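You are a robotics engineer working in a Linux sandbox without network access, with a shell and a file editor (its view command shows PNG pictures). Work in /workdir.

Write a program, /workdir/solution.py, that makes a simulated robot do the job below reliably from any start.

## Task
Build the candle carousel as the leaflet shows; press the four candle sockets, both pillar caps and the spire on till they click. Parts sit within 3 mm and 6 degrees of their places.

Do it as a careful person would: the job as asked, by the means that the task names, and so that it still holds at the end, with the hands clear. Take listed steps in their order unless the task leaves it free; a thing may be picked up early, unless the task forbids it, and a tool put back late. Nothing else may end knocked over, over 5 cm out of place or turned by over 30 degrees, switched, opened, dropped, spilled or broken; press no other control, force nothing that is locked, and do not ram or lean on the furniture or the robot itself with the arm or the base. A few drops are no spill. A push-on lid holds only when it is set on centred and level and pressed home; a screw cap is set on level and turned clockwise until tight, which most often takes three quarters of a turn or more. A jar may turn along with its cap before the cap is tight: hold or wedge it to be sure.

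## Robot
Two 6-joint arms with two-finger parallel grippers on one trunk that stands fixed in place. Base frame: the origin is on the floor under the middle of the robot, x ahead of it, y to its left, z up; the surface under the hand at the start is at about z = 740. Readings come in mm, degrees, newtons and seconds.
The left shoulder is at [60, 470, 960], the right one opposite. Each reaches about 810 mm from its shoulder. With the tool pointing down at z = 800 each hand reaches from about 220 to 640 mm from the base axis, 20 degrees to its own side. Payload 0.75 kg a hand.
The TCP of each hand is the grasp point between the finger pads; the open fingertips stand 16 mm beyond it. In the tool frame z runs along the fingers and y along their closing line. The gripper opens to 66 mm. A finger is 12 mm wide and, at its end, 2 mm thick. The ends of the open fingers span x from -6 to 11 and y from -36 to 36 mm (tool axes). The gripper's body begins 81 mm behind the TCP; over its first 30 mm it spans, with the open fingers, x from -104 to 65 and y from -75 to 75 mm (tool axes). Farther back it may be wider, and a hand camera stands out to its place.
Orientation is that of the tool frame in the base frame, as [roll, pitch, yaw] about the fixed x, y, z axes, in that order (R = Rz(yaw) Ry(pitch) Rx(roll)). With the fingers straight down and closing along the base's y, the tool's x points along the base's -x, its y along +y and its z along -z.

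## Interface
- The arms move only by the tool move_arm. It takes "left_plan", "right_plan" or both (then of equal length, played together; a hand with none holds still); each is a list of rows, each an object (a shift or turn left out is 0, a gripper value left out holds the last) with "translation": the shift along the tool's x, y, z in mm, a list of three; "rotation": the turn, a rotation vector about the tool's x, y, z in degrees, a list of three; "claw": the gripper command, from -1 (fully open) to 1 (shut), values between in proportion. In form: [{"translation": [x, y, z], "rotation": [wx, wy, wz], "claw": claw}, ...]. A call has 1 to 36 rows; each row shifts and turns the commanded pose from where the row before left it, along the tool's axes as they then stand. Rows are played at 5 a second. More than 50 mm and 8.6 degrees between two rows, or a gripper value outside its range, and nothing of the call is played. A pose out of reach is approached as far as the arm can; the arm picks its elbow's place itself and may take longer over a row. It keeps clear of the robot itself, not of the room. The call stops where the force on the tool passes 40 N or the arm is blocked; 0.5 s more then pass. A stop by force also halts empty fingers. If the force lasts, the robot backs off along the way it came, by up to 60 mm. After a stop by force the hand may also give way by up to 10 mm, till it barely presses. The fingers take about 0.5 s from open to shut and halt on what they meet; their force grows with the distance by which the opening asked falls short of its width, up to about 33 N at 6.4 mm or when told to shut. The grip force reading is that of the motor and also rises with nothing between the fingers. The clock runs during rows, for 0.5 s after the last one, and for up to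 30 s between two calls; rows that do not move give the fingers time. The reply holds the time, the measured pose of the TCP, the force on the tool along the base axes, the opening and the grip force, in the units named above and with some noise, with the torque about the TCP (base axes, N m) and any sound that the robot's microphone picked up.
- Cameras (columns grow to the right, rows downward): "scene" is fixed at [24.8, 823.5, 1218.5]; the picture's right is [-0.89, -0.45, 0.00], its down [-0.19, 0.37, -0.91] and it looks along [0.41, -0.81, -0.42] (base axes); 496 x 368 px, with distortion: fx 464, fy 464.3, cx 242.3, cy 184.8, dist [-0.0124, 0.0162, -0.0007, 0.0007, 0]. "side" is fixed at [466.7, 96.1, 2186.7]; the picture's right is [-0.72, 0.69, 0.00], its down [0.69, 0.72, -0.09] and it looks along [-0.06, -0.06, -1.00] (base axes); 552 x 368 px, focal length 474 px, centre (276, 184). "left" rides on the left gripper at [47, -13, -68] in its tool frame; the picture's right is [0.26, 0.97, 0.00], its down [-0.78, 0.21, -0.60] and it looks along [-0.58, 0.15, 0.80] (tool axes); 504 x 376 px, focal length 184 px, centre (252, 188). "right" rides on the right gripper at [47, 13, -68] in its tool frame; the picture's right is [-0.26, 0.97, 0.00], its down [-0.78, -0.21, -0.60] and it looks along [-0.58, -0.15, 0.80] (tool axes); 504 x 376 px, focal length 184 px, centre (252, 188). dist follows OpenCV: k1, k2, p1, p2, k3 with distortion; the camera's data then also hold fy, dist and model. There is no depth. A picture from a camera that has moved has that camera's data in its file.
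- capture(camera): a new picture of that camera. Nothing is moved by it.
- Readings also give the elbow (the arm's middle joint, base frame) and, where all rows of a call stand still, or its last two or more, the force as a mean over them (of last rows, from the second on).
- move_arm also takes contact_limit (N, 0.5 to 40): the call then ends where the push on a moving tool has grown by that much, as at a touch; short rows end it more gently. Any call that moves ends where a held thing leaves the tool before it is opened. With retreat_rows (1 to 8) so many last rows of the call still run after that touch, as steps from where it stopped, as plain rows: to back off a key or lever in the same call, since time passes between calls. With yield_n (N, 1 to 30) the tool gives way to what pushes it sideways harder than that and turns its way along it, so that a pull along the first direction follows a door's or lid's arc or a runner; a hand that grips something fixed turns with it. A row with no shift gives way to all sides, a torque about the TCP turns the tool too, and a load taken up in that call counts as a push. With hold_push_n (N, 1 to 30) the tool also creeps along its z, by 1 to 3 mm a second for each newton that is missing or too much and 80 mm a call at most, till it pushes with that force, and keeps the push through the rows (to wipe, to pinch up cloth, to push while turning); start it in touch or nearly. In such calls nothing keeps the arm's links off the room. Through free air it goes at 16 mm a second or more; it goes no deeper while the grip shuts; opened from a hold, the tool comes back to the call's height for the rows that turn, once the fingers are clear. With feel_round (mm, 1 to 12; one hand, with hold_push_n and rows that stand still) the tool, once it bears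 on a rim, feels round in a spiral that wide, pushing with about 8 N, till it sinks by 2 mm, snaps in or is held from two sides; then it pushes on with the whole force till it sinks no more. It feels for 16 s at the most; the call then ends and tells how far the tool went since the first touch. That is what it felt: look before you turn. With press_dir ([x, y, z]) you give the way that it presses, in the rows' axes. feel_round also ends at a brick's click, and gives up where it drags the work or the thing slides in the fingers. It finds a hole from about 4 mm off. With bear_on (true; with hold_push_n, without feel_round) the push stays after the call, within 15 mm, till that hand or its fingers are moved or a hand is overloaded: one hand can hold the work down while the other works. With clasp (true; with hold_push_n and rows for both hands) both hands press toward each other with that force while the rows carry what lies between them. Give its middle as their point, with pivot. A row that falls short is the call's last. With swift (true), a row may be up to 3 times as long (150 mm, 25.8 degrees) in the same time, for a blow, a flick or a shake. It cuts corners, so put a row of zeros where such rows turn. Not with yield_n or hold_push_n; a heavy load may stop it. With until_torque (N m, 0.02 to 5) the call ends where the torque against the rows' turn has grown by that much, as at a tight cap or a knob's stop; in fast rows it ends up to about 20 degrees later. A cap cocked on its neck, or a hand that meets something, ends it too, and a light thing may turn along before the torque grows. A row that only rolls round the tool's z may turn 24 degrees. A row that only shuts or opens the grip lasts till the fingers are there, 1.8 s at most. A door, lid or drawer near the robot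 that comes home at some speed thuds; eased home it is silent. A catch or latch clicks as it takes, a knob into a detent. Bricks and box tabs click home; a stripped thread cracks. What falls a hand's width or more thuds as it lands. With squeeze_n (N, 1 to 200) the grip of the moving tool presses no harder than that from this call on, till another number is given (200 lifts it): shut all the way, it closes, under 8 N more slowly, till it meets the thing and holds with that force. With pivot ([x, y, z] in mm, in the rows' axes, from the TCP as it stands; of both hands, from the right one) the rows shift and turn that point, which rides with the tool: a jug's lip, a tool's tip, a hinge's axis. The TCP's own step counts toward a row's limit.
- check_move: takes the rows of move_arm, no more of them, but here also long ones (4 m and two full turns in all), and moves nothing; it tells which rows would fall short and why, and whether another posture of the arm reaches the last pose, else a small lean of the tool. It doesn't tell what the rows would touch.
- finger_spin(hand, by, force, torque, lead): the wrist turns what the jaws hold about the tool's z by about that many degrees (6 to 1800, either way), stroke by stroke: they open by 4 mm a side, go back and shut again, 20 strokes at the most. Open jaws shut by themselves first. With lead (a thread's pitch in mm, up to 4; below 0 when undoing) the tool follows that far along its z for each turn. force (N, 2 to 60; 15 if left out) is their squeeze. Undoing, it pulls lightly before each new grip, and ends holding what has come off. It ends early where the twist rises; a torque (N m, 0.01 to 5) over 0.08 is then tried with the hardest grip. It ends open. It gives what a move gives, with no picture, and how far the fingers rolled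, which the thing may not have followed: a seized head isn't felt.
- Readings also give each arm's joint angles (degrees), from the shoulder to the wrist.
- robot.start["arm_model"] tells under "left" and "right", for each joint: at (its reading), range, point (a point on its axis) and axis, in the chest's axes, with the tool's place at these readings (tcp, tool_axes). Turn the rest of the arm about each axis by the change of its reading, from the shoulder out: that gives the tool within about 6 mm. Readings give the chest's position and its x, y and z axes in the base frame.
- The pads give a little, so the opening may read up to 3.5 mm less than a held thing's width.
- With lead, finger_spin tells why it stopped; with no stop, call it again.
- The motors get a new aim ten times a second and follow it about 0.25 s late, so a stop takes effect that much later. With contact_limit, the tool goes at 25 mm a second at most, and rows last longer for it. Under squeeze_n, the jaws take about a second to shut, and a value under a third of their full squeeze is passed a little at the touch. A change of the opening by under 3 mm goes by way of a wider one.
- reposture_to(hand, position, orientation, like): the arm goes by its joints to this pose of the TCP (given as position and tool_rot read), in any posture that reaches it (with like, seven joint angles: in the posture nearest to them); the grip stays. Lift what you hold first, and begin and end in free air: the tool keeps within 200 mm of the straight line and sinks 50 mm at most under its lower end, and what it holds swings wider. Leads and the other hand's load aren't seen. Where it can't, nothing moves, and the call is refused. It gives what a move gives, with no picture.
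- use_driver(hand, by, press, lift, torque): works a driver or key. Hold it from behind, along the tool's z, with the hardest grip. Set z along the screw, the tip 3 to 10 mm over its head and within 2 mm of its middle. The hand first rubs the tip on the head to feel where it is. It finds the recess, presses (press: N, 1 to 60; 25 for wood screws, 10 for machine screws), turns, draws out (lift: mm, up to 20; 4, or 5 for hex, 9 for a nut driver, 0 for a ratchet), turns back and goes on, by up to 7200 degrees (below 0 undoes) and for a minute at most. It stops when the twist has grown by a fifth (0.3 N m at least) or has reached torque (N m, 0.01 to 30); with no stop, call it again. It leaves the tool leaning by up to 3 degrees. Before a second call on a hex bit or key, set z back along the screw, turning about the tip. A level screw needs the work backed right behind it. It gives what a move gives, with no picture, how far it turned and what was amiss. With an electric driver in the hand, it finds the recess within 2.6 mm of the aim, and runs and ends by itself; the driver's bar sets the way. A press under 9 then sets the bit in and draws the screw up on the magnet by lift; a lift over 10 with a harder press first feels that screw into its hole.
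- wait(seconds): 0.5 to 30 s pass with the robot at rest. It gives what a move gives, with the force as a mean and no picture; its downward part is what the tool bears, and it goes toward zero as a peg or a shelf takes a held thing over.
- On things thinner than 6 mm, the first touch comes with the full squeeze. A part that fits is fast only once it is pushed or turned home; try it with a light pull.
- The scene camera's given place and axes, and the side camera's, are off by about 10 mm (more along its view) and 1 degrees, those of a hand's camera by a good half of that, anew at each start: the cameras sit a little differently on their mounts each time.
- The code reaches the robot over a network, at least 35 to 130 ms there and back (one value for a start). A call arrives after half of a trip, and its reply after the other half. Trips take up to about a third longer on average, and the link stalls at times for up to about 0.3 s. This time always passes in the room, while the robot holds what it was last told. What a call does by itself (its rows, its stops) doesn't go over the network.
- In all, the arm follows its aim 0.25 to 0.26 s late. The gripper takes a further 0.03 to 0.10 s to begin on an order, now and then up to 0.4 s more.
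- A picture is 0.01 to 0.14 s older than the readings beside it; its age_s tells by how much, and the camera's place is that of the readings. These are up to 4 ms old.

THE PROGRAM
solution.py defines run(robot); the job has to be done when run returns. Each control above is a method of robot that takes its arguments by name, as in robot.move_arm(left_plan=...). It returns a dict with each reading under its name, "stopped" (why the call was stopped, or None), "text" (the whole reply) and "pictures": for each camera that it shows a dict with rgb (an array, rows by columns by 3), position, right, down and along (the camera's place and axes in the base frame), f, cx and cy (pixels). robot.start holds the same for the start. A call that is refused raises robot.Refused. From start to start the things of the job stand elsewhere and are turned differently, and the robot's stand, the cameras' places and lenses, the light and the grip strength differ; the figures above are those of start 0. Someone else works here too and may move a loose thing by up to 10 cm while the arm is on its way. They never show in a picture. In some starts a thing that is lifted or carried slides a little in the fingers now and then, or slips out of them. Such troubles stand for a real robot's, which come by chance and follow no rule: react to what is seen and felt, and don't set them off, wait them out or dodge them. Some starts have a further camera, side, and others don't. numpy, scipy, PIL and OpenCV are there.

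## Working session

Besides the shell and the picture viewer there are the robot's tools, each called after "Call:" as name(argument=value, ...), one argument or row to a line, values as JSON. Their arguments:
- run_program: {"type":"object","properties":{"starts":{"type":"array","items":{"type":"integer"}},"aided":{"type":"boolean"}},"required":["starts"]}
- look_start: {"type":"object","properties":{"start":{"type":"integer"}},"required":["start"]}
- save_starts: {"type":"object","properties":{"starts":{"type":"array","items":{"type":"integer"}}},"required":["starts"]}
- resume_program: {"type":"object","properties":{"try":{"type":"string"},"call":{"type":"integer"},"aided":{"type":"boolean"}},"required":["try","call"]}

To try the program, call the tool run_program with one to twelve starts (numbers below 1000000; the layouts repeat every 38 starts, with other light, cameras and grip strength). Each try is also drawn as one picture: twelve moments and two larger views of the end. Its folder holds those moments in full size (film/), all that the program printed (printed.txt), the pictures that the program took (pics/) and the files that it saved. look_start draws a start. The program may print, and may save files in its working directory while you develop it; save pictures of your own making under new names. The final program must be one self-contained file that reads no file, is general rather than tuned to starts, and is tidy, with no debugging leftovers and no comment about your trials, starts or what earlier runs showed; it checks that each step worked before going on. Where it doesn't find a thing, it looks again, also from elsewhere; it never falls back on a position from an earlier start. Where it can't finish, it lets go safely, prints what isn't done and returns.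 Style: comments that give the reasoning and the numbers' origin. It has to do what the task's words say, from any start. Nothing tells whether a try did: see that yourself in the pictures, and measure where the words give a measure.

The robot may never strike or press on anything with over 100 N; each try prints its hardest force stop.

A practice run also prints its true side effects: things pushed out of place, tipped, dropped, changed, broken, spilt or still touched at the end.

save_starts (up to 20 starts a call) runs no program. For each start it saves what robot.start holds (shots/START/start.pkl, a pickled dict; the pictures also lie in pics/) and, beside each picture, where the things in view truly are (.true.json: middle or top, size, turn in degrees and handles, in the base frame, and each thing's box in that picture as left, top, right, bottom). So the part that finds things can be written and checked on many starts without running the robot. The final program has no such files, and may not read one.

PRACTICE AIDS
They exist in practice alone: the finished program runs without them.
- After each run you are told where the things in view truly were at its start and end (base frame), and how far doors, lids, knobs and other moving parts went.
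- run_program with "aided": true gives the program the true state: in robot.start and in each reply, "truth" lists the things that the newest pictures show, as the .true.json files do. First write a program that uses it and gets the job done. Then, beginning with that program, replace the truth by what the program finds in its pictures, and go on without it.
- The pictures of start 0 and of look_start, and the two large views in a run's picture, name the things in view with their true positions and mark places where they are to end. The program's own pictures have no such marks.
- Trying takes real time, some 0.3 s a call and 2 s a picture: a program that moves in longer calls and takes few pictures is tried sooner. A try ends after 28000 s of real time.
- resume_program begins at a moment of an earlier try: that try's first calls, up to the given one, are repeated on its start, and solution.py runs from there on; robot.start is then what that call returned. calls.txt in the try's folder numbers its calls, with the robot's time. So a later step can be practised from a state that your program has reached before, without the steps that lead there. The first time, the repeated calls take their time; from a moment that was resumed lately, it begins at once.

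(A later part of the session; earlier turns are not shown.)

```bash
cd /workdir && cat src/p4b_finding.py src/p5_calibration.py src/p6_planning.py
```

```text
# ---------------------------------------------------------------------------
# Finding. Colours from many views are laid over each other on a grid of the table.
# Where they match a shape's footprint, the shape's edges are looked for.
# ---------------------------------------------------------------------------
CELL = 4.0
GRID = np.stack(np.meshgrid(np.arange(180, 840, CELL), np.arange(-660, 661, CELL), [TABLE], indexing="ij"), -1)[:, :, 0]
LEAST_SCORE = 0.24  # a thing that is there scores 0.3 to 0.8, clutter and bare table less
IN_REACH = np.minimum(*(norm((GRID - shoulder(side))[..., :2]) for side in SIDES)) < 800


def from_above(views, colours, height):
    """A map over GRID of how far the views agree on some colours at a height over the table."""
    total, count = np.zeros(GRID.shape[:2]), np.full(GRID.shape[:2], 0.2)
    for view in views:
        pixels = view.project(GRID[view.coverage] + height * UP)
        total[view.coverage] += sample(view.colour_of(colours), pixels)
        count += view.coverage
    return total / count


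def footprint(points, corner, size):
    """The cells that the points' hull covers, in a grid of that size whose first cell is at corner."""
    mask = np.zeros(size, np.uint8)
    hull = cv2.convexHull(((points - corner)[:, 1::-1] * 4 / CELL).round().astype(np.int32))
    return cv2.fillConvexPoly(mask, hull, 1, shift=2)


def taken_by(things):
    return sum((footprint(thing.skin, GRID[0, 0], GRID.shape[:2]) for thing in things), 0 * GRID[..., 0]) > 0


def standing_attitudes(shape):
    return turn(2, np.arange(0, 180 if shape in (BAR, *STOCK) else 1, 10) * DEG)


def fallen_attitudes(shape):
    """For each way in which a shape can lie on its side, its attitudes with the middle over the origin."""
    if shape is BAR:
        return [standing_attitudes(BAR) @ lift(10.75) @ turn(0, np.pi / 2) @ shift(-BAR.middle)]
    side = np.c_[norm(shape.skin[:, :2]), shape.skin[:, 2]].round(1)
    weight = np.r_[0, np.average(side[:, 1], weights=side[:, 0])]
    corners = cv2.approxPolyDP(cv2.convexHull(np.r_[side, side * [-1, 1]].astype(np.float32)), 0.3, True)[:, 0]
    ways = []
    for a, b in zip(corners, np.roll(corners, -1, 0)):
        out, up = unit(b - a)[::-1] * [1, -1]
        if out > 0.1 and -2 < (weight - a) @ unit(b - a) < norm(b - a) + 2:
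            pose = lift(a @ [out, up]) @ turn(1, np.arctan2(out, -up))
            ways.append(turn(2, np.arange(0, 360, 10) * DEG) @ shift(carry(pose, shape.middle) * [-1, 0, 0]) @ pose)
    return ways


def candidates(shape, attitudes, views, allowed, count):
    """The poses at which the shape's footprint best matches its colours, with the match (0 to 1)."""
    level = np.percentile(carry(attitudes[0], shape.skin)[:, 2], 60)
    colour = from_above(views, shape.colours, level).astype(np.float32)
    half = int(shape.size / CELL) + 6
    matches = []
    for attitude in attitudes:
        inner = footprint(carry(attitude, shape.skin), -half * CELL, (2 * half + 1,) * 2)
        outer = cv2.dilate(inner, np.ones((9, 9))) - cv2.dilate(inner, np.ones((3, 3)))
        matches.append(cv2.filter2D(colour, -1, inner / inner.sum() - outer / outer.sum()))
    match, best, found = np.max(matches, 0) * allowed, np.argmax(matches, 0), []
    while len(found) < count and match.max() > 0.08:
        cell = np.unravel_index(match.argmax(), match.shape)
        found.append((shift(GRID[cell]) @ attitudes[best[cell]], match[cell]))
        match[norm(GRID - GRID[cell]) < max(0.6 * shape.size, 20)] = 0
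    return found


def best_views(thing, views, others, count=4):
    """The views that show the most of a thing's outline."""
    shown = [len(view.outline(thing, others, 4)[1]) for view in views]
    return [views[i] for i in np.argsort(shown)[::-1][:count] if shown[i]]


def find(shape, attitudes, views, others, allowed, count=5):
    """Things of a shape that the views may show where no other thing is, as (score, thing), best first."""
    found, level = [], carry(attitudes[0], shape.skin)[:, 2].min()
    taken = taken_by([other for other in others if other.skin[:, 2].max() > TABLE + level + 6])
    for pose, match in candidates(shape, attitudes, views, allowed & ~taken, count):
        thing = Thing(shape, pose)
        near = best_views(thing, views, others)
        slack = 6 + shape.size / 12
        search(thing, near, others, [slack, slack, 0, 0, 0, 7 * DEG * (len(attitudes) > 1)],
               (shape.symmetry or 0) / 2 * (len(attitudes) == 1), shape.middle)
        found.append((search(thing, near, others, [2, 2, 1.5, 0, 0, 0], count=60), thing))
        TRACE("    candidate", shape.name, origin(thing.pose), match, found[-1][0], len(near))
    found.sort(key=lambda pair: -pair[0])
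    return [(score, thing) for i, (score, thing) in enumerate(found) if score > LEAST_SCORE
            and all(norm(thing.middle - better.middle) > shape.size for _, better in found[:i])]


def table_depth(views):
    """A map over GRID of how far each cell lies behind the table's front edge."""
    rise = np.gradient(cv2.GaussianBlur(from_above(views, ["table"], 0), (0, 0), 1), axis=0)
    columns = np.flatnonzero(abs(GRID[0, :, 1]) < 450)
    lines = itertools.product(range(len(GRID) // 2), np.linspace(-0.15, 0.15, 31))
    row, slope = max(lines, key=lambda line: rise[
        (line[0] + line[1] * GRID[0, columns, 1] / CELL).round().astype(int).clip(0), columns].sum())
    return GRID[..., 0] - GRID[row, 0, 0] - slope * GRID[..., 1]

# ---------------------------------------------------------------------------
# Calibration. The base, seen from many postures, is the gauge from which each
# arm's joint offsets and camera mount are worked out anew at every start.
# ---------------------------------------------------------------------------
# Typical sizes of the twelve errors of an arm.
ERROR_SIZES = np.r_[np.array([1.2, 0.6, 0.6, 2.5, 2.5, 1.5]) * DEG, [5.0] * 3, [0.4 * DEG] * 3]


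class Calibration:
    def __init__(self, arms, base):
        self.arms, self.base = arms, base
        self.sightings = []  # (view, index into places, base's pose in the camera, weight matrix)
        self.places = []     # x, y and yaw of each place in which the base has stood
        self.base_moved()

    def base_moved(self):
        self.places.append(np.r_[origin(self.base.pose)[:2], yaw_of(self.base.pose)])

    def views(self, arm):
        return [view for view, *_ in self.sightings if view.arm is arm]

    def add(self, view, others=()):
        """Measures the base in one view on its own and, if that is sound, solves again."""
        view.recalibrate()
        others = [other for other in others if other is not self.base]
        spots = candidates(BASE, standing_attitudes(BASE), [view], norm(GRID - origin(self.base.pose)) < 130, 1)
        if not spots or view.shows(self.base.skin).mean() < 0.55:
            return False
        seen = Thing(BASE, standing(origin(spots[0][0]), yaw_of(self.base.pose)))
        loose = {seen: (seen.pose, 18 * UP, [30, 30, 30, 0.1, 0.1, 10])}
        fit(loose, [view], others, (12, 8, 5, 3))
        search(seen, [view], others, np.zeros(6), BASE.symmetry / 2)
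        (confirmed,), matrix = fit(loose, [view], others, (5, 3, 2, 1.5))
        covariance = inverse(matrix)[:6, :6]
        TRACE("sighting", view.arm.side, confirmed, np.sqrt(np.diag(covariance)) * [1, 1, 1, 57, 57, 57])
        # The yaw is known to half a degree only where several holes are in view.
        if confirmed < 0.6 or covariance[5, 5] > (0.5 * DEG) ** 2:
            return False
        # With six sightings an arm is right to a few mm, so a larger miss is a base that was moved.
        if len(self.views(view.arm)) >= 6 and norm(origin(seen.pose - self.base.pose)[:2]) > 18:
            self.base.pose = on_table(seen.pose)
            self.base_moved()
        self.sightings.append((view, len(self.places) - 1, inverse(view.pose) @ seen.pose,
                               np.linalg.cholesky(inverse(covariance)).T))
        self.solve()
        return True

    def misses(self, unknowns):
        errors, places = unknowns[:24].reshape(2, 12) * ERROR_SIZES, unknowns[24:].reshape(-1, 3)
        rows = []
        for view, index, relative, weight in self.sightings:
            seen = camera_pose(view.arm.side, view.reading, errors[self.arms.index(view.arm)]) @ relative
            x, y, yaw = places[index]
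            rows.append(weight @ np.r_[carry(seen, 18 * UP) - [x, y, TABLE + 18], -seen[1, 2], seen[0, 2],
                                       wrap(yaw_of(seen) - yaw, BASE.symmetry)])
        return np.array(rows)

    def solve(self):
        """Gauss-Newton steps in which a sighting that disagrees with the rest loses its weight."""
        yaws = np.array([yaw_of(camera_pose(view.arm.side, view.reading, view.arm.errors) @ relative)
                         for view, index, relative, _ in self.sightings if index == len(self.places) - 1])
        self.places[-1][2] = min(yaws, key=lambda yaw: abs(wrap(yaws - yaw, BASE.symmetry)).sum())
        unknowns = np.concatenate([arm.errors / ERROR_SIZES for arm in self.arms] + self.places)
        prior = (np.arange(len(unknowns)) < 24).astype(float)
        for tolerance in (100, 25, 8, 5):
            misses = self.misses(unknowns)
            slopes = np.array([(self.misses(unknowns + step) - misses).ravel() / 1e-4
                               for step in 1e-4 * np.eye(len(unknowns))])
            trusted = slopes * np.repeat(1 / (1 + (norm(misses) / tolerance) ** 2), 6)
            unknowns -= np.linalg.solve(trusted @ slopes.T + np.diag(prior + 1e-6),
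                                        trusted @ misses.ravel() + prior * unknowns)
        for arm, errors in zip(self.arms, unknowns[:24].reshape(2, 12)):
            arm.errors = errors * ERROR_SIZES
        self.places = list(unknowns[24:].reshape(-1, 3))
        self.base.pose = standing(np.r_[self.places[-1][:2], TABLE], self.places[-1][2])



# ---------------------------------------------------------------------------
# Planning: how far a posture keeps from everything, which postures suit a job,
# and by which way the arm gets there.
# ---------------------------------------------------------------------------
# Roughly how many mm some part of the hand travels for a radian of each joint.
JOINT_LEVERS = np.array([600, 550, 400, 150, 220, 110])
# The spindle in its rack is the tallest thing on the table.
ABOVE_EVERYTHING = TABLE + 200
# Within this the robot's guard against meeting its own body cuts moves short.
TRUNK = solid(box_corners((-200, 160), (-340, 340), (0, 1400)))


def forearm_points(frames):
    elbow, wrist = origin(frames[2]), origin(frames[3])
    return np.stack([wrist + share * (elbow - wrist) for share in np.linspace(0.1, 1, 8)], -2)


def strain(q):
    """A cost for postures near a joint's limit or with the wrist rolled far round."""
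    room = np.minimum(q - JOINT_LOW, JOINT_HIGH - q)
    cost = (np.array([12, 12, 24, 12, 15, 12]) * DEG / (room.clip(0) + 6 * DEG)) ** 2
    return np.where(room.min(-1) > 0, cost.sum(-1) + 0.25 * q[..., 3] ** 2 + 0.3 * q[..., 5] ** 2, np.inf)


class Space:
    """The room as one arm has to respect it, for one opening and one load.

    rival is the other arm, load is (shape, its pose in the tool).
    The very ends of the fingers are left out: they are meant to come close to what is below.
    """

    def __init__(self, side, opening, things, rival=None, load=None, floor=TABLE):
        self.side, self.floor = side, floor
        self.solids, self.probes = hand_shape(side, round(opening), 8)[0], hand_shape(side, round(opening), 2)[1]
        if load:
            self.solids = np.r_[self.solids, load[0].bulk @ inverse(load[1])]
            self.probes = np.r_[self.probes, carry(load[1], load[0].skin[::3])]
        self.points = np.concatenate([np.zeros((0, 3))] + [thing.skin for thing in things])
        self.broad = np.concatenate([[TRUNK, solid(box_corners((0, 2000), (-2000, 2000), (0, floor)))]]
                                    + [thing.shape.broad @ inverse(thing.pose) for thing in things])
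        if rival:
            frames = joint_frames(rival.side, rival.q)
            solids, points = hand_shape(rival.side, round(rival.opening))
            # The other arm counts as 12 mm bigger all round, as both arms are off a little.
            cube = box_corners(*[(-1, 1)] * 3)
            self.points = np.r_[self.points, carry(frames[-1], points + 12 * unit(points - [0, 0, -100])),
                                (forearm_points(frames)[:, None] + 35 * cube).reshape(-1, 3)]
            self.broad = np.r_[self.broad, (solids - [0, 0, 0, 12]) @ inverse(frames[-1])]

    def clearance(self, q, far=45):
        """The least distance (mm, up to far) from anything, for each of a list of postures."""
        frames = joint_frames(self.side, q)
        low, high = self.probes.min(0) - far, self.probes.max(0) + far
        gaps = []
        for tool, forearm in zip(frames[-1], forearm_points(frames)):
            local = (self.points - origin(tool)) @ tool[:3, :3]
            local = local[((local > low) & (local < high)).all(1)]
            tall = self.points[self.points[:, 2] > forearm[:, 2].min() - far - 35]
            gaps.append(min(distance_to(self.solids, local).min(initial=far),
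                            distance_to(self.broad, carry(tool, self.probes)).min(),
                            cdist(tall, forearm).min(initial=far + 35) - 35))
        return np.array(gaps)

    def best(self, poses, costs=0.0, rise=(0,), least=3, comfortable=10, judge=lambda pose: 0):
        """(cost, pose) of the best tool pose that can also be lifted by each height in rise.

        Poses are looked into in the order of their cheap costs, till none can win any more.
        """
        q = backward(self.side, lift(np.array(rise, float))[:, None] @ poses)
        costs = costs + strain(q).max(0)
        winner = np.inf, None
        for i in np.argsort(costs):
            if costs[i] >= winner[0]:
                break
            gap = self.clearance(q[:, i]).min()
            if gap > least:
                total = costs[i] + max((comfortable / gap) ** 3 - 0.6, 0)
                total += judge(poses[i]) if total < winner[0] else 0
                winner = min(winner, (total, poses[i]), key=lambda pair: pair[0])
        return winner

    def havens(self, q, extra):
        """Postures above and behind a given one, and so many extra ones anywhere around it."""
        pose = forward(self.side, q)
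        back, inward = -pose[:3, 2], -heading(q[0])
        steps = [35 * UP, 80 * UP, 150 * UP, 230 * UP, 45 * back, 110 * back, 190 * back,
                 70 * inward + 20 * UP, 60 * inward + 150 * UP, 130 * inward + 220 * UP]
        scattered = np.random.default_rng(0).normal([0, 0, 50, 0, 0, 0], [60, 60, 50, 0.2, 0.2, 0.3], (extra, 6))
        poses = np.r_[shift(steps) @ pose, nudged(pose, np.r_[scattered, np.zeros((1, 6))])[:extra]]
        postures = backward(self.side, poses)
        postures = postures[(joint_room(postures) > -5 * DEG) & (origin(poses)[:, 2] < TABLE + 380)]
        return postures[self.clearance(postures) > 4]

    def route(self, start, goal, extra=0):
        """Postures a few mm apart from start to goal, and the clearance of each.

        The cheapest chain of straight joint moves is taken, where nearness to things makes a
        move dear. Moves are only looked into once they are part of the cheapest chain.
        """
        nodes = np.r_[[start, goal], self.havens(start, extra), self.havens(goal, extra),
                      [np.r_[q[0], np.array([-5, 75, 0, 90, 0]) * DEG] for q in (start, goal)]]
        lengths = norm((nodes[:, None] - nodes) * JOINT_LEVERS)
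        costs = (lengths + 30) * (1 - np.eye(len(nodes)))
        least = min(3 if extra else 8, self.clearance(nodes[:2]).min() - 1.5)
        checked = {}
        while True:
            previous = dijkstra(costs, indices=1, return_predecessors=True)[1]
            if previous[0] < 0 and extra:
                raise Trouble(f"the {self.side} arm has no free way")
            if previous[0] < 0:
                return self.route(start, goal, 50)
            chain = [0]
            while chain[-1] != 1:
                chain.append(previous[chain[-1]])
            moves = list(zip(chain, chain[1:]))
            if all(move in checked for move in moves):
                return [np.concatenate(column) for column in zip(*(checked[move] for move in moves))]
            for a, b in set(moves) - set(checked):
                path = np.linspace(nodes[a], nodes[b], int(lengths[a, b] / 4) + 2)
                marks, gaps = [0], list(self.clearance(path[:1]))
                while marks[-1] < len(path) - 1 and gaps[-1] > least:
                    marks.append(min(marks[-1] + 1 + int(max(gaps[-1], 0) / 6), len(path) - 1))
                    gaps.extend(self.clearance(path[marks[-1:]]))
                gaps = np.interp(np.arange(len(path)), marks, gaps)
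                checked[a, b], checked[b, a] = (path, gaps), (path[::-1], gaps[::-1])
                dearness = np.mean(np.maximum(40 / gaps.clip(2), 1) ** 2.5) if gaps.min() > least else np.inf
                costs[a, b] = costs[b, a] = lengths[a, b] * dearness + 30


def paced(path, gaps):
    """Picks the rows of a path: short ones near things, where the arm must not cut corners."""
    run = np.r_[0, np.cumsum(norm(np.diff(path, axis=0) * JOINT_LEVERS))]
    limits = np.clip(0.9 * gaps, 6, 40)
    limits[[0, -1]] = 3
    # A stride grows or shrinks by about 6 mm a row, which keeps the soft joints from swinging.
    strides = np.sqrt((limits ** 2 + 12 * abs(run - run[:, None])).min(1))
    rows = np.r_[0, np.cumsum(np.diff(run) / strides[1:])]
    marks = np.linspace(0, rows[-1], int(rows[-1]) + 2)[1:]
    return np.array([np.interp(marks, rows, angles) for angles in path.T]).T
```

```bash
cd /workdir && cat src/p7_bench.py
```

```text
# ---------------------------------------------------------------------------
# The bench: both arms, the things known so far, and looking at them.
# ---------------------------------------------------------------------------
# Survey poses as (reach, bearing toward the middle, hand's yaw off that bearing, tilt).
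# Together they show each spot within the arms' reach at least twice. The first is the rest.
SURVEY = [(320, 0, 25, -8), (450, 3, 10, -8), (525, 12, 25, 5), (545, 38, -5, 8), (480, 57, -30, -5),
          (380, 32, 30, -10)]
SURVEY_HEIGHT = ABOVE_EVERYTHING + 60


def survey_pose(side, reach, inward, yaw, tilt):
    sign = -SIDES[side] * DEG
    place = shoulder(side) + reach * heading(sign * inward)
    return shift([*place[:2], SURVEY_HEIGHT]) @ hand_attitude(sign * (inward + yaw), tilt * DEG)


class Bench:
    def __init__(self, robot):
        self.robot = robot
        self.arms = []
        self.arms += [Arm(robot, side, self.arms) for side in SIDES]
        self.things = []
        self.floor = ABOVE_EVERYTHING  # hands stay above this; it drops once the things are known
        self.random = np.random.default_rng(0)
        self.base = self.calibration = self.depth = None

    def other(self, arm):
        return self.arms[1 - self.arms.index(arm)]

    def space(self, arm, opening=None, alone=False):
        """The room for an arm with what it holds; alone leaves the other arm out."""
        for holder in self.arms:
            if holder.held:
                holder.held.pose = holder.pose @ holder.grip
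        return Space(arm.side, opening or arm.opening, [thing for thing in self.things if thing is not arm.held],
                     None if alone else self.other(arm), arm.held and (arm.held.shape, arm.grip), self.floor)

    def travel(self, arm, pose, descent=0, first=True):
        """Goes to a tool pose, the last so many mm straight down so that the slack is taken up.

        If this arm comes first, the other one is sent to its rest when it is in the way.
        """
        above = lift(float(descent)) @ pose
        goal = backward(arm.side, above)
        path, gaps = self.space(arm, alone=first).route(arm.q, goal)
        if first and (self.space(arm).clearance(path[::-3]) < np.minimum(gaps[::-3] - 3, 15)).any():
            self.rest(self.other(arm))
            path, gaps = self.space(arm).route(arm.q, goal)
        arm.anchor()
        arm.follow([*paced(path, gaps), *arm.line_to(pose, 4, above)])
        TRACE("  travel", arm.side, origin(pose), "gap", gaps.min(), "miss", step_between(arm.pose, pose) * [1, 1, 1, 57, 57, 57])

    def rest(self, arm):
        pose = survey_pose(arm.side, *SURVEY[0])
        if norm(origin(arm.pose - pose)) > 20:
            self.travel(arm, pose, first=False)

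    def picture(self, arm):
        reply = self.robot.capture(camera=arm.side)
        SNAP(self, arm, reply)
        return View(arm, reply["pictures"][arm.side], self.arms)

    def viewpoint(self, arm, points, distance, wish, spare=0.0):
        """A free tool pose from which the camera has the points in sight.

        wish(eyes, postures) adds to the candidates' costs. What lies within spare mm before
        a point does not count as hiding it.
        """
        target, mount, other = points.mean(0), origin(camera_mount(arm.side, arm.errors)), self.other(arm)
        yaw, tilt, roll, ahead, aside = self.random.uniform(
            [-80, -15, -25, 0, -25], [80, 70, 25, 36, 25], (4000, 5)).T * DEG
        ranges = self.random.uniform(0.9, 2.2, 4000)
        attitudes = hand_attitude(bearing(target - shoulder(arm.side)) + yaw, tilt) @ turn(0, roll)
        eyes = target - distance * ranges[:, None] * (attitudes @ turn(1, -ahead) @ turn(0, aside))[:, :3, 2]
        poses = shift(eyes) @ attitudes @ shift(-mount)
        if not other.held and norm((origin(other.pose) - target)[:2]) < 220:
            self.rest(other)

        def blindness(pose):
            eye = carry(pose, mount)
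            hands = np.r_[hand_shape(arm.side, FULL_OPENING)[0][:2] @ inverse(pose),
                          hand_shape(other.side, round(other.opening))[0] @ inverse(other.pose)]
            spared = points + spare * unit(eye - points)
            blockers = in_the_way(self.things, eye, target, norm(points - target).max())
            return 8 * (hidden(eye, spared, hands, 3) | hidden(eye, spared, blockers)).mean()

        costs = 3 * (ranges - 1) ** 2 + wish(eyes, backward(arm.side, poses))
        space = self.space(arm, FULL_OPENING)
        cost, pose = space.best(poses, costs, least=15, comfortable=25, judge=blindness)
        TRACE("  viewpoint", arm.side, cost, pose is not None and norm(carry(pose, mount) - target), pose is not None and blindness(pose))
        if pose is None:
            raise Trouble(f"the {arm.side} hand has no place to look from")
        return pose

    def look_from(self, arm, pose):
        self.travel(arm, pose, first=not self.other(arm).held)
        if arm.opening < FULL_OPENING - 3:
            arm.set_opening(FULL_OPENING)
        return self.picture(arm)

    def survey(self):
        views = []
        for arm in self.arms:
            self.rest(arm)
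        for arm in self.arms:
            self.rest(self.other(arm))
            views += [self.look_from(arm, survey_pose(arm.side, *entry)) for entry in SURVEY]
        return views

    def look_around(self, place, count=2):
        """Pictures of the table around a place, from high up, by each free hand that gets there."""
        def sameness(eyes, _):
            earlier = [origin(view.pose) for view in views] + [place]
            return -cdist(eyes, earlier).min(1).clip(0, 200) / 50 - 6 * unit(eyes - place)[:, 2]

        place, views = np.r_[place[:2], TABLE], []
        points = place + np.r_[ring(100, 15, 8), ring(35, 15, 4)]
        for arm in self.arms:
            if not arm.held and norm((place - shoulder(arm.side))[:2]) < 800:
                with contextlib.suppress(Trouble):
                    for _ in range(count):
                        views.append(self.look_from(arm, self.viewpoint(arm, points, 300, sameness, 30)))
        return views

    def calibrate(self, arm, count, distance):
        """Looks at the base from postures unlike the earlier ones till count sightings are sound."""
        def sameness(eyes, postures):
            earlier = [view.reading for view in views + self.calibration.views(arm)] + [arm.reading]
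            return -6 * cdist(postures[:, 1:], np.array(earlier)[:, 1:]).min(1).clip(0, 1.3)

        views = []
        while len(self.calibration.views(arm)) < count:
            if len(views) > 2 * count:
                raise Trouble(f"the {arm.side} camera gets no clear pictures of the base")
            self.rest(self.other(arm))
            rim = carry(self.base.pose, ring(85, 20, 12))
            views.append(self.look_from(arm, self.viewpoint(arm, rim, distance, sameness)))
            self.calibration.add(views[-1], self.things)
        return views

    def stocked(self, pose, rack_shape, views):
        """A rack at a pose with all that belongs in it, and how well the views bear out the latter."""
        rack = Thing(rack_shape, pose)
        stock = [Thing(shape, pose @ slot, rack) for shape, slot in STOCK[rack_shape]]
        expected = np.array([origin(part.pose) for part in stock])
        scores = [search(part, best_views(part, views, stock + [rack], 3), stock + [rack],
                         [10, 10, 0, 0, 0, 0], (part.shape.symmetry or 0) / 2, count=300) for part in stock]
        # A board's upper and lower edges are easily confused, so the stock tells its place best.
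        rack.pose = shift(np.median([origin(part.pose) for part in stock] - expected, axis=0)) @ pose
        return np.mean(scores), [rack] + stock

    def inventory(self, views):
        """All things of the kit as the views show them, and the shapes that are still missing."""
        self.depth = table_depth(views)
        allowed, things, missing = IN_REACH & (self.depth > 0), [self.base], []
        boards = find(CANDLE_RACK, standing_attitudes(CANDLE_RACK), views, things, allowed, 4)
        for shape in STOCK:
            score, found = max((self.stocked(board.pose @ turn(2, yaw), shape, best_views(board, views, [], 6))
                                for _, board in boards[:3] for yaw in (0, np.pi)),
                               key=lambda pair: pair[0], default=(0, []))
            TRACE("  rack", shape.name, score)
            if score > LEAST_SCORE:
                things += found
            else:
                missing.append(shape)
        for shape, count in LOOSE_PARTS.items():
            found = find(shape, standing_attitudes(shape), views, things, allowed, count + 3)[:count]
            things += [thing for _, thing in found]
            missing += [shape] * (count - len(found))
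        return things, missing

    def get_bearings(self):
        """Calibrates both arms and finds the kit, with further looks for whatever is missing."""
        self.things, self.floor = [], ABOVE_EVERYTHING
        views = self.survey()
        spots = candidates(BASE, standing_attitudes(BASE), views, IN_REACH, 1)
        if not spots:
            views += self.look_around(np.array([550.0, 0.0]))
            spots = candidates(BASE, standing_attitudes(BASE), views, IN_REACH, 1)
        if not spots:
            raise Trouble("the base is not to be seen")
        self.base = Thing(BASE, spots[0][0])
        self.calibration = Calibration(self.arms, self.base)
        for view in views:
            self.calibration.add(view)
        for arm in self.arms[::-1]:
            views += self.calibrate(arm, 6, 300)
        for view in views:
            view.recalibrate()
        things, missing = self.inventory(views)
        if missing:
            for place in box_corners((400, 580), (-350, 0, 350), [TABLE]):
                views += self.look_around(place, 1)
            things, missing = self.inventory(views)
        if missing:
            raise Trouble("not to be seen: " + ", ".join(shape.name for shape in missing))
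        self.things, self.floor = things, TABLE
        for arm in self.arms:
            with contextlib.suppress(Trouble):  # close sightings only refine the calibration
                self.calibrate(arm, 9, 180)
        for view in views:
            view.recalibrate()
        for thing in self.things[1:]:
            search(thing, best_views(thing, views, self.things), self.things, [4, 4, 1.5, 0, 0, 0], count=100)
```

```bash
cd /workdir && cat src/p8_handling.py
```

```text
# ---------------------------------------------------------------------------
# Handling: taking a part and putting it somewhere.
# ---------------------------------------------------------------------------
PINCH = np.array([2.5, 0.0, 8.0])  # the middle of the pads' ends, in the tool's frame
FINGERTIPS = box_corners((-1, 7), [0], [16])
TILTS = np.array([0, 12, 22, 30, 38, 46, 54, 62]) * DEG
FALLEN_TILTS = np.array([-70, -54, -46, -38, 70, 80, 92, 106, 122]) * DEG  # only for a part on its side
FINGER_ROOM = 16  # how much wider than a part the fingers come and go
HOVER = 7.0       # a part is lined up this far over the mouth that it is to enter

# width: between the pads. pinches: where on the part, the best first; the fingertips end
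# about 9 mm lower. depth: from the first entry till home. clicks: has to be pressed home.
Handling = collections.namedtuple("Handling", "width pinches depth clicks")
HANDLING = {
    SOCKET: Handling(18, [(0, 0, 22.5)], 8, True),
    BUSH: Handling(20, [(0, 0, 22)], 10, False),
    TURNTABLE: Handling(8, [(0, 0, 125), (0, 0, 143)], 11, False),
    TREE: Handling(20.7, [(0, 0, 32)], 6, False),
    PILLAR: Handling(15.8, [(0, 0, 90), (0, 0, 120)], 13, False),
    CANDLE: Handling(12.8, [(0, 0, 52)], 15, False),
    BAR: Handling(21.5, [(-22, 0, 11.5), (22, 0, 11.5)], 18, False),
    CAP: Handling(19.7, [(0, 0, 13.5)], 8, True),
    FAN: Handling(23.8, [(0, 0, 29)], 40, False),
    SPIRE: Handling(13.8, [(0, 0, 14.5)], 8, True),
}


class Seat:
    """Where a part is to go: in by a mouth, given in its hosts' frames, and down by depth.

    The cross bar has two hosts, which also set its yaw, and gets to them via an entry on the
    spindle. A spot on the table has no host, and a part may lie there, tipped by an angle.
    """

    def __init__(self, hosts, mouth, depth, yaw=None, tip=0.0):
        self.hosts, self.local, self.depth = hosts, np.array(mouth, float), depth
        self.given_yaw, self.tip, self.entry = yaw, tip, self

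    def __eq__(self, other):
        return bool(other) and (self.hosts, *self.local, self.depth) == (other.hosts, *other.local, other.depth)

    @property
    def mouth(self):
        return np.mean([carry(host.pose, self.local) for host in self.hosts] or [self.local], axis=0)

    @property
    def yaw(self):
        if len(self.hosts) == 2:
            return bearing(carry(self.hosts[0].pose - self.hosts[1].pose, self.local))
        return self.given_yaw

    @property
    def home(self):
        return self.mouth - self.depth * UP

    def poses(self):
        """The poses that a part may have once it is home."""
        yaws = np.arange(0, 360, 10 if self.yaw is None else 360 if self.tip else 180) * DEG + (self.yaw or 0)
        return standing(self.home, yaws) @ turn(1, self.tip)

    def rises(self):
        """Heights over home, up to that from which the part comes straight down."""
        top = self.entry.mouth[2] - self.home[2] + HOVER + 8
        return np.linspace(0, top, 2 + int(top / 25))


def has_fallen(thing):
    return lean(thing.pose) > 25 * DEG


def grasps(part):
    """Ways to hold a part, as (cost, the tool's pose in its frame).

    Some tilt lets the hand's camera see under the part; a lot makes the wrist yield.
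    """
    return [(0.4 * rank + (abs(tilt) / (26 * DEG) - 1) ** 2, shift(pinch) @ hand_attitude(0, tilt) @ shift(-PINCH))
            for tilt in (np.r_[TILTS, FALLEN_TILTS] if has_fallen(part) else TILTS)
            for rank, pinch in enumerate(HANDLING[part.shape].pinches)]


def like_poses(part):
    """The poses that look the same to the fingers as the part's own, with the pads upright."""
    if part.shape is BAR:
        return part.pose @ turn(2, np.r_[0, np.pi])
    if lean(part.pose) < 8 * DEG:
        return part.pose @ turn(2, np.arange(0, 360, 10) * DEG)
    return standing(origin(part.pose), bearing(part.pose[:3, 2])) @ turn(1, lean(part.pose)) @ turn(2, np.r_[0, np.pi])


def carrier_of(thing):
    return carrier_of(thing.support) if thing.support else thing


class Handler(Bench):
    def ways(self, arm, shape, poses, hands, rises, obstacles):
        """Per pose of the hand on a shape, the best (cost, tool pose) for holding it at one of the poses."""
        space = Space(arm.side, HANDLING[shape].width + FINGER_ROOM, obstacles)
        ground, found = carry(poses[0], shape.skin)[:, 2].min(), []
        for hand in hands:
            digging = ground + 2 - carry(poses @ hand, FINGERTIPS)[..., 2].min(-1)
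            found.append(space.best(lift(digging.clip(0)) @ poses @ hand, rise=rises))
        return found

    def ways_to_take(self, arm, part, hands, things=None):
        obstacles = [thing for thing in things or self.things if thing is not part]
        rises = part.seat.rises() if part.seat else (0, 15, 30)
        return self.ways(arm, part.shape, like_poses(part), hands, rises, obstacles)

    def relocate(self, thing, pose):
        """Notes a thing's new pose; its riders go along."""
        change = pose @ inverse(thing.pose)
        for moved in [thing] + riders(thing, self.things):
            moved.pose = change @ moved.pose

    def measure(self, thing, views, spread):
        """Looks for a thing within spread mm of where it was and fits it; false if it is not there."""
        twist, before = (thing.shape.symmetry or 0) / 2, thing.pose
        probe = Thing(thing.shape, thing.pose)
        score = search(probe, views, [other for other in self.things if other is not thing],
                       [spread, spread, 1, 0, 0, spread * DEG * has_fallen(thing)], min(twist, spread * DEG),
                       thing.shape.middle)
        self.relocate(thing, probe.pose)
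        leaning = 2 * DEG if thing.support else 0.3 * DEG
        turns = [4 * DEG] * 3 if lean(before) > 8 * DEG else [leaning, leaning, 0.1 * twist]
        doubt = probe.pose, 0 * UP, [spread / 3, spread / 3, 1.5, *turns]
        (confirmed,), _ = fit({thing: doubt}, views, self.things, (5, 3, 2, 1.5))
        TRACE("   measure", thing.shape.name, score, origin(thing.pose - before), confirmed)
        if score > 0.8 * LEAST_SCORE and confirmed > 0.5:
            return True
        self.relocate(thing, before)
        return False

    def measure_twist(self, thing, views):
        """The turntable and the fan spin freely; this finds how far one has turned, with any trees on it."""
        twists = np.linspace(-0.5, 0.5, 61) * thing.shape.symmetry
        changes = thing.pose @ turn(2, twists) @ inverse(thing.pose)
        scores = scorer(thing, views, self.things)(thing.pose + 0 * changes, twists) - 0.04 * abs(twists)
        for tree in riders(thing, [other for other in self.things if other.shape is TREE]):
            poses = shift(origin(changes @ tree.pose - tree.pose)) @ tree.pose
            scores += scorer(tree, views, self.things)(poses, 0 * twists)
        self.relocate(thing, changes[scores.argmax()] @ thing.pose)

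    def measure_carrier(self, carrier, views):
        """Fits the base or a rack, with all that it carries, as one body; false if it is not there."""
        self.relocate(carrier, on_table(carrier.pose))
        for part in riders(carrier, self.things):
            if part.built:
                self.relocate(part, standing(part.seat.home, yaw_of(part.pose)))
        before = carrier.pose
        doubt = before, 18 * UP, [4, 4, 2, 0.3 * DEG, 0.3 * DEG, 2 * DEG]
        for reaches in ((6, 4), (12, 8, 5, 3), (2,)):
            fit({carrier: doubt}, views, self.things, reaches, (1.5, 0.25), whole=True)
            for part in riders(carrier, self.things):
                if part.shape in (TURNTABLE, FAN):
                    self.measure_twist(part, views)
            (confirmed,), _ = fit({carrier: doubt}, views, self.things, (3, 2), (1.5, 0.25), whole=True)
            TRACE("   carrier", step_between(before, carrier.pose) * [1, 1, 1, 57, 57, 57], confirmed)
            if confirmed > 0.5:
                return True
            self.relocate(carrier, before)
            for view in views:
                view.recalibrate()
        return False

    def inspect(self, arm, thing, pose):
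        """Measures a thing from near the tool pose that is to take it. Returns the view."""
        def detour(_, postures):
            return norm((postures - backward(arm.side, pose)) * JOINT_LEVERS) / 100

        points = carry(thing.pose, thing.shape.skin[::len(thing.shape.skin) // 15] * [0.7, 0.7, 1])
        view = self.look_from(arm, self.viewpoint(arm, points, 150 + 0.6 * thing.shape.size, detour, spare=30))
        # In one picture, a carrier tells how far off a slender part is better than the part itself.
        carried = thing.support and self.measure_carrier(carrier_of(thing), [view])
        if not (carried and self.measure(thing, [view], 2) or self.measure(thing, [view], 10)):
            raise Lost(thing)
        return view

    def grab(self, arm, part, pose, earlier):
        """Shuts the fingers on a part, at a tool pose that moves along with the last look at it."""
        width = HANDLING[part.shape].width
        pinched = carry(inverse(part.pose) @ pose, PINCH)
        arm.set_opening(width + FINGER_ROOM)
        self.travel(arm, lift(22.0) @ pose, 8)
        view = self.picture(arm)
        # The new picture has to show it on its own: the part may have been moved since the earlier one.
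        if not (self.measure(part, [view], 9) and self.measure(part, [view, earlier], 6)):
            raise Lost(part)
        target = carry(part.pose, pinched)
        arm.follow(arm.line_to(shift(target + 4 * UP - carry(pose, PINCH)) @ pose, 4))
        if norm(carry(arm.pose, PINCH) - target) > 9 or norm(arm.settle(PINCH, target, 0.8)) > 3.5:
            raise Trouble(f"the fingers do not get round the {part.shape.name}")
        arm.set_opening(0, 5)
        if arm.opening > width:  # the fingers may be late
            arm.set_opening(0)
        TRACE("  shut", arm.opening, "moved", carry(arm.pose, PINCH) - target)
        if not width - 4.5 < arm.opening < width + 2:
            raise Trouble(f"the fingers missed the {part.shape.name}")
        arm.grip = inverse(arm.pose) @ part.pose
        arm.grip[1, 3] -= carry(arm.grip, pinched)[1]  # the pads centre it

    def take(self, arm, part, hand):
        view = self.inspect(arm, part, self.ways_to_take(arm, part, [hand])[0][1])
        (_, pose), = self.ways_to_take(arm, part, [hand])
        if pose is None:
            raise Trouble(f"the {part.shape.name} cannot be taken as planned")
        self.grab(arm, part, pose, view)
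        height = part.seat.rises()[-1] if part.seat else 28
        arm.held, part.support, part.seat = part, None, None
        self.rise(arm, height)
        self.check_grip(arm)

    def check_grip(self, arm):
        """Fingers that have shut further than any part is wide have lost theirs."""
        part = arm.held
        part.pose = arm.pose @ arm.grip
        if arm.opening < 2.5:
            arm.held = arm.grip = None
            self.things.remove(part)
            raise Lost(part)

    def rise(self, arm, height):
        arm.follow(arm.line_to(lift(float(height)) @ arm.pose, 4))

    def let_go(self, arm, shape):
        """Slackens, opens and lifts the fingers off a part."""
        arm.relax()
        if arm.held:
            arm.held.pose = arm.pose @ arm.grip
        arm.held = arm.grip = None
        arm.set_opening(HANDLING[shape].width + FINGER_ROOM, 4)
        self.rise(arm, 25)

    def watch(self, observer, seat):
        """Puts the free hand's camera where it sees the mouth from the side, low down."""
        holder = self.other(observer)
        own_eye = origin(camera_pose(holder.side, holder.reading, holder.errors))

        def wish(eyes, postures):
            rays = unit(eyes - seat.mouth)
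            in_line = np.cos(bearing(rays) - bearing(own_eye - seat.mouth))
            way = norm((postures - observer.q) * JOINT_LEVERS)
            return 3 * in_line ** 8 + 0.6 * (1 - in_line ** 2) ** 4 + 6 * (rays[:, 2] - 0.45) ** 2 + way / 600

        mouths = [carry(host.pose, seat.local) for host in seat.hosts]
        points = np.concatenate([mouth + ring(6, z, 4) for mouth in mouths for z in (1, HOVER, HOVER + 10)])
        self.travel(observer, self.viewpoint(observer, points, 150, wish, 22), first=False)
        if observer.opening < FULL_OPENING - 3:
            observer.set_opening(FULL_OPENING)

    def gauge(self, arm, part, seat):
        """Measures the carousel and a part at its seat, from both hands at once.

        Returns how much of the part was confirmed (0 to 1).
        """
        views = [self.picture(arm), self.picture(self.other(arm))]
        if not self.measure_carrier(self.base, views):
            raise Lost(self.base)
        pinched = carry(inverse(arm.grip), PINCH) if arm.held else 0 * UP
        spread = np.r_[[3] * 3, [4 * DEG] * 3]
        score = search(part, views, self.things, spread, pivot=pinched)
        if arm.held:
            # A part may have slid down between the pads or, if it rates poorly, swung round between them.
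            score = search(part, views, self.things, [0, 0, 12, 0, 0, 0], count=80)
            trials, others = [(score, part.pose)], [thing for thing in self.things if thing is not part]
            for swing in np.arange(-40, 41, 8) * DEG if score < 0.3 else ():
                probe = Thing(part.shape, arm.pose @ shift(PINCH) @ turn(1, swing) @ shift(-PINCH) @ arm.grip)
                rating = search(probe, views, others, spread * [3, 3, 3, 1, 1, 1], pivot=pinched, count=1500)
                trials.append((rating - 0.04, probe.pose))
            score, part.pose = max(trials, key=lambda trial: trial[0])
        doubts = {part: (part.pose, pinched, [3, 3, 3, 5 * DEG, 5 * DEG, 5 * DEG * bool(part.shape.symmetry)])}
        for host in seat.hosts:  # the holes leave the parts about 1 mm of play
            twist = 20 * DEG * bool(host.shape.symmetry)
            doubts[host] = host.pose, 0 * UP, [0.7, 0.7, 0.5, 0.5 * DEG, 0.5 * DEG, twist]
        confirmed, _ = fit(doubts, views, self.things, (4, 3, 2, 1.5))
        TRACE("   gauge", score, confirmed * 100, "off", origin(part.pose) - seat.home, "lean", lean(part.pose) / DEG, arm.held and step_between(arm.grip @ shift(pinched), inverse(arm.pose) @ part.pose @ shift(pinched)) * [1, 1, 1, 57, 57, 57])
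        return confirmed[0]

    def line_up(self, arm, seat):
        """Brings the held part upright over the mouth, by what both cameras show."""
        part = arm.held
        for attempt in range(6):
            self.check_grip(arm)
            if self.gauge(arm, part, seat) < 0.45:
                raise Trouble(f"the {part.shape.name} is not seen in the fingers")
            arm.grip = inverse(arm.pose) @ part.pose
            skew = 0 if seat.yaw is None else wrap(seat.yaw - yaw_of(part.pose), np.pi)
            goal = standing(seat.mouth + HOVER * UP, yaw_of(part.pose) + skew)
            miss = origin(goal - part.pose)
            if max(lean(part.pose), 3 * abs(skew)) > (1.7 + 0.3 * attempt) * DEG or miss[2] > HOVER - 3:
                goal = goal @ inverse(arm.grip)
                path = np.r_[arm.line_to(lift(6.0) @ goal, 4), arm.line_to(goal, 3, lift(6.0) @ goal)]
                if joint_room(path).min() < -8 * DEG or lean(part.pose) > 10 * DEG:
                    raise Trouble(f"the {part.shape.name} has shifted in the fingers")
                arm.follow(path)
                continue
            arm.settle(origin(arm.grip), origin(goal) - max(miss[2], 2) * UP, 0.7)
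            if norm(miss[:2]) < 3:  # so short a shift can be trusted to the joints' readings
                return
        raise Trouble(f"the {part.shape.name} does not line up")

    def lower(self, arm, mouth, depth):
        """Feels the held part down through a mouth till it stops. Returns how far it has sunk.

        It has stopped when it stays behind its aim: by 2.5 mm (about 4 N) where it may meet
        the rim or the bottom, and by twice that on the way between.
        """
        foot = origin(arm.grip)
        aimed = mouth[2] - carry(arm.pose, foot)[2]
        while True:
            sunk = mouth[2] - carry(arm.pose, foot)[2]
            wary = abs(sunk) < 3 or sunk > depth - 2
            if aimed - sunk > (2.5 if wary else 5) or sunk > depth + 4:
                TRACE("  lowered", sunk, "of", depth, carry(arm.pose, foot) - mouth, arm.clicked, arm.force)
                return sunk
            aimed += 1.7 if -6 < sunk < 3 or sunk > depth - 5 else 4
            arm.inch(foot, mouth - aimed * UP, aimed < -1)

    def press_home(self, arm, mouth):
        """Presses the held part down by 3 N more at a time till it clicks. Returns how far it has sunk."""
        foot = origin(arm.grip)
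        track = shift((mouth - carry(arm.pose, foot)) * [0.7, 0.7, 0]) @ arm.pose
        for stage in range(8):
            flush = arm.clicked  # the click may come a millimetre early, so one more press follows it
            arm.press(PINCH, 3, track)
            sunk = mouth[2] - carry(arm.pose, foot)[2]
            TRACE("  press", stage, carry(arm.pose, foot) - mouth, arm.clicked, arm.force)
            on_rim = stage > 0 and sunk < 1.5 and not arm.clicked
            if flush or on_rim or arm.force > 31:  # at a reading of 40 N the robot would stop and back off
                break
        return sunk

    def insert(self, arm, seat, clicks):
        """Gets the held part so far into a seat that it cannot come out by itself."""
        for attempt in range(4):
            self.line_up(arm, seat)
            # Later attempts scatter a little, in case the pictures mislead in the same way each time.
            mouth = seat.mouth + self.random.normal(0, 0.25 * attempt, 3) * [1, 1, 0]
            arm.clicked = False
            sunk = self.lower(arm, mouth, seat.depth)
            if clicks and sunk > -0.5:
                sunk = self.press_home(arm, mouth)
            if arm.clicked or sunk > max(seat.depth - 4, 3):
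                return
            arm.relax()
            above = shift(seat.mouth + (HOVER + 5) * UP - carry(arm.pose, origin(arm.grip))) @ arm.pose
            arm.follow([*arm.line_to(above, 4), *arm.line_to(lift(-5.0) @ above, 3, above)])
        raise Trouble(f"the {arm.held.shape.name} does not go in")

    def way_to_put(self, arm, seat):
        """(cost, tool pose) for putting the held part in a seat, as it sits in the fingers."""
        space = Space(arm.side, HANDLING[arm.held.shape].width + FINGER_ROOM,
                      [thing for thing in self.things if thing is not arm.held])
        facing = turn(2, bearing(inverse(arm.grip)[:3, 1]) - np.pi / 2)
        poses = np.concatenate([seat.poses() @ turn(2, half) @ inverse(facing) for half in (0, np.pi)]
                               if seat.tip else [seat.poses()])
        return space.best(poses @ inverse(arm.grip), rise=seat.rises(), least=1)

    def put(self, arm, seat, clicks=False):
        """Brings the held part to a seat and lets go of it there."""
        part, pose = arm.held, self.way_to_put(arm, seat)[1]
        if pose is None:
            raise Trouble(f"the {part.shape.name} cannot be put down as it is held")
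        self.travel(arm, shift(seat.entry.mouth + HOVER * UP - seat.home) @ pose, 8)
        self.check_grip(arm)
        if seat.entry is not seat:
            self.watch(self.other(arm), seat.entry)
            self.insert(arm, seat.entry, False)
        if seat.hosts:
            self.watch(self.other(arm), seat)
            self.insert(arm, seat, clicks)
            part.seat, part.support = seat, self.base if part.shape is BAR else seat.hosts[0]
        else:
            self.lower(arm, seat.mouth, 0)
        self.let_go(arm, part.shape)
        if not (seat.hosts or seat.tip):
            part.pose = on_table(part.pose)

    def press_again(self, arm, part):
        """Grips a part that sits in its seat without a click anew and higher up, and presses."""
        pose = self.ways_to_take(arm, part, [hand for _, hand in grasps(part)])
        cost, pose = min(pose, key=lambda way: way[0])
        if pose is not None:
            self.grab(arm, part, lift(1.5) @ pose, self.picture(self.other(arm)))
            self.press_home(arm, part.seat.mouth)
            self.let_go(arm, part.shape)

    def sits_right(self, arm, part):
        """Whether the pictures show a part within the task's 3 mm and 6 degrees of its place."""
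        released = part.pose
        for look in range(2):
            if look:
                self.watch(self.other(arm), part.seat)
            part.pose = released if look else standing(part.seat.home, yaw_of(released))
            if self.gauge(arm, part, part.seat) < 0.45:
                part.pose = released
            elif max(norm(origin(part.pose) - part.seat.home) / 3, lean(part.pose) / (6 * DEG)) < 1 + part.doubted / 4:
                return True
        part.doubted += 1  # if it looks no better when put in anew, the pictures are likelier at fault
        return False
```

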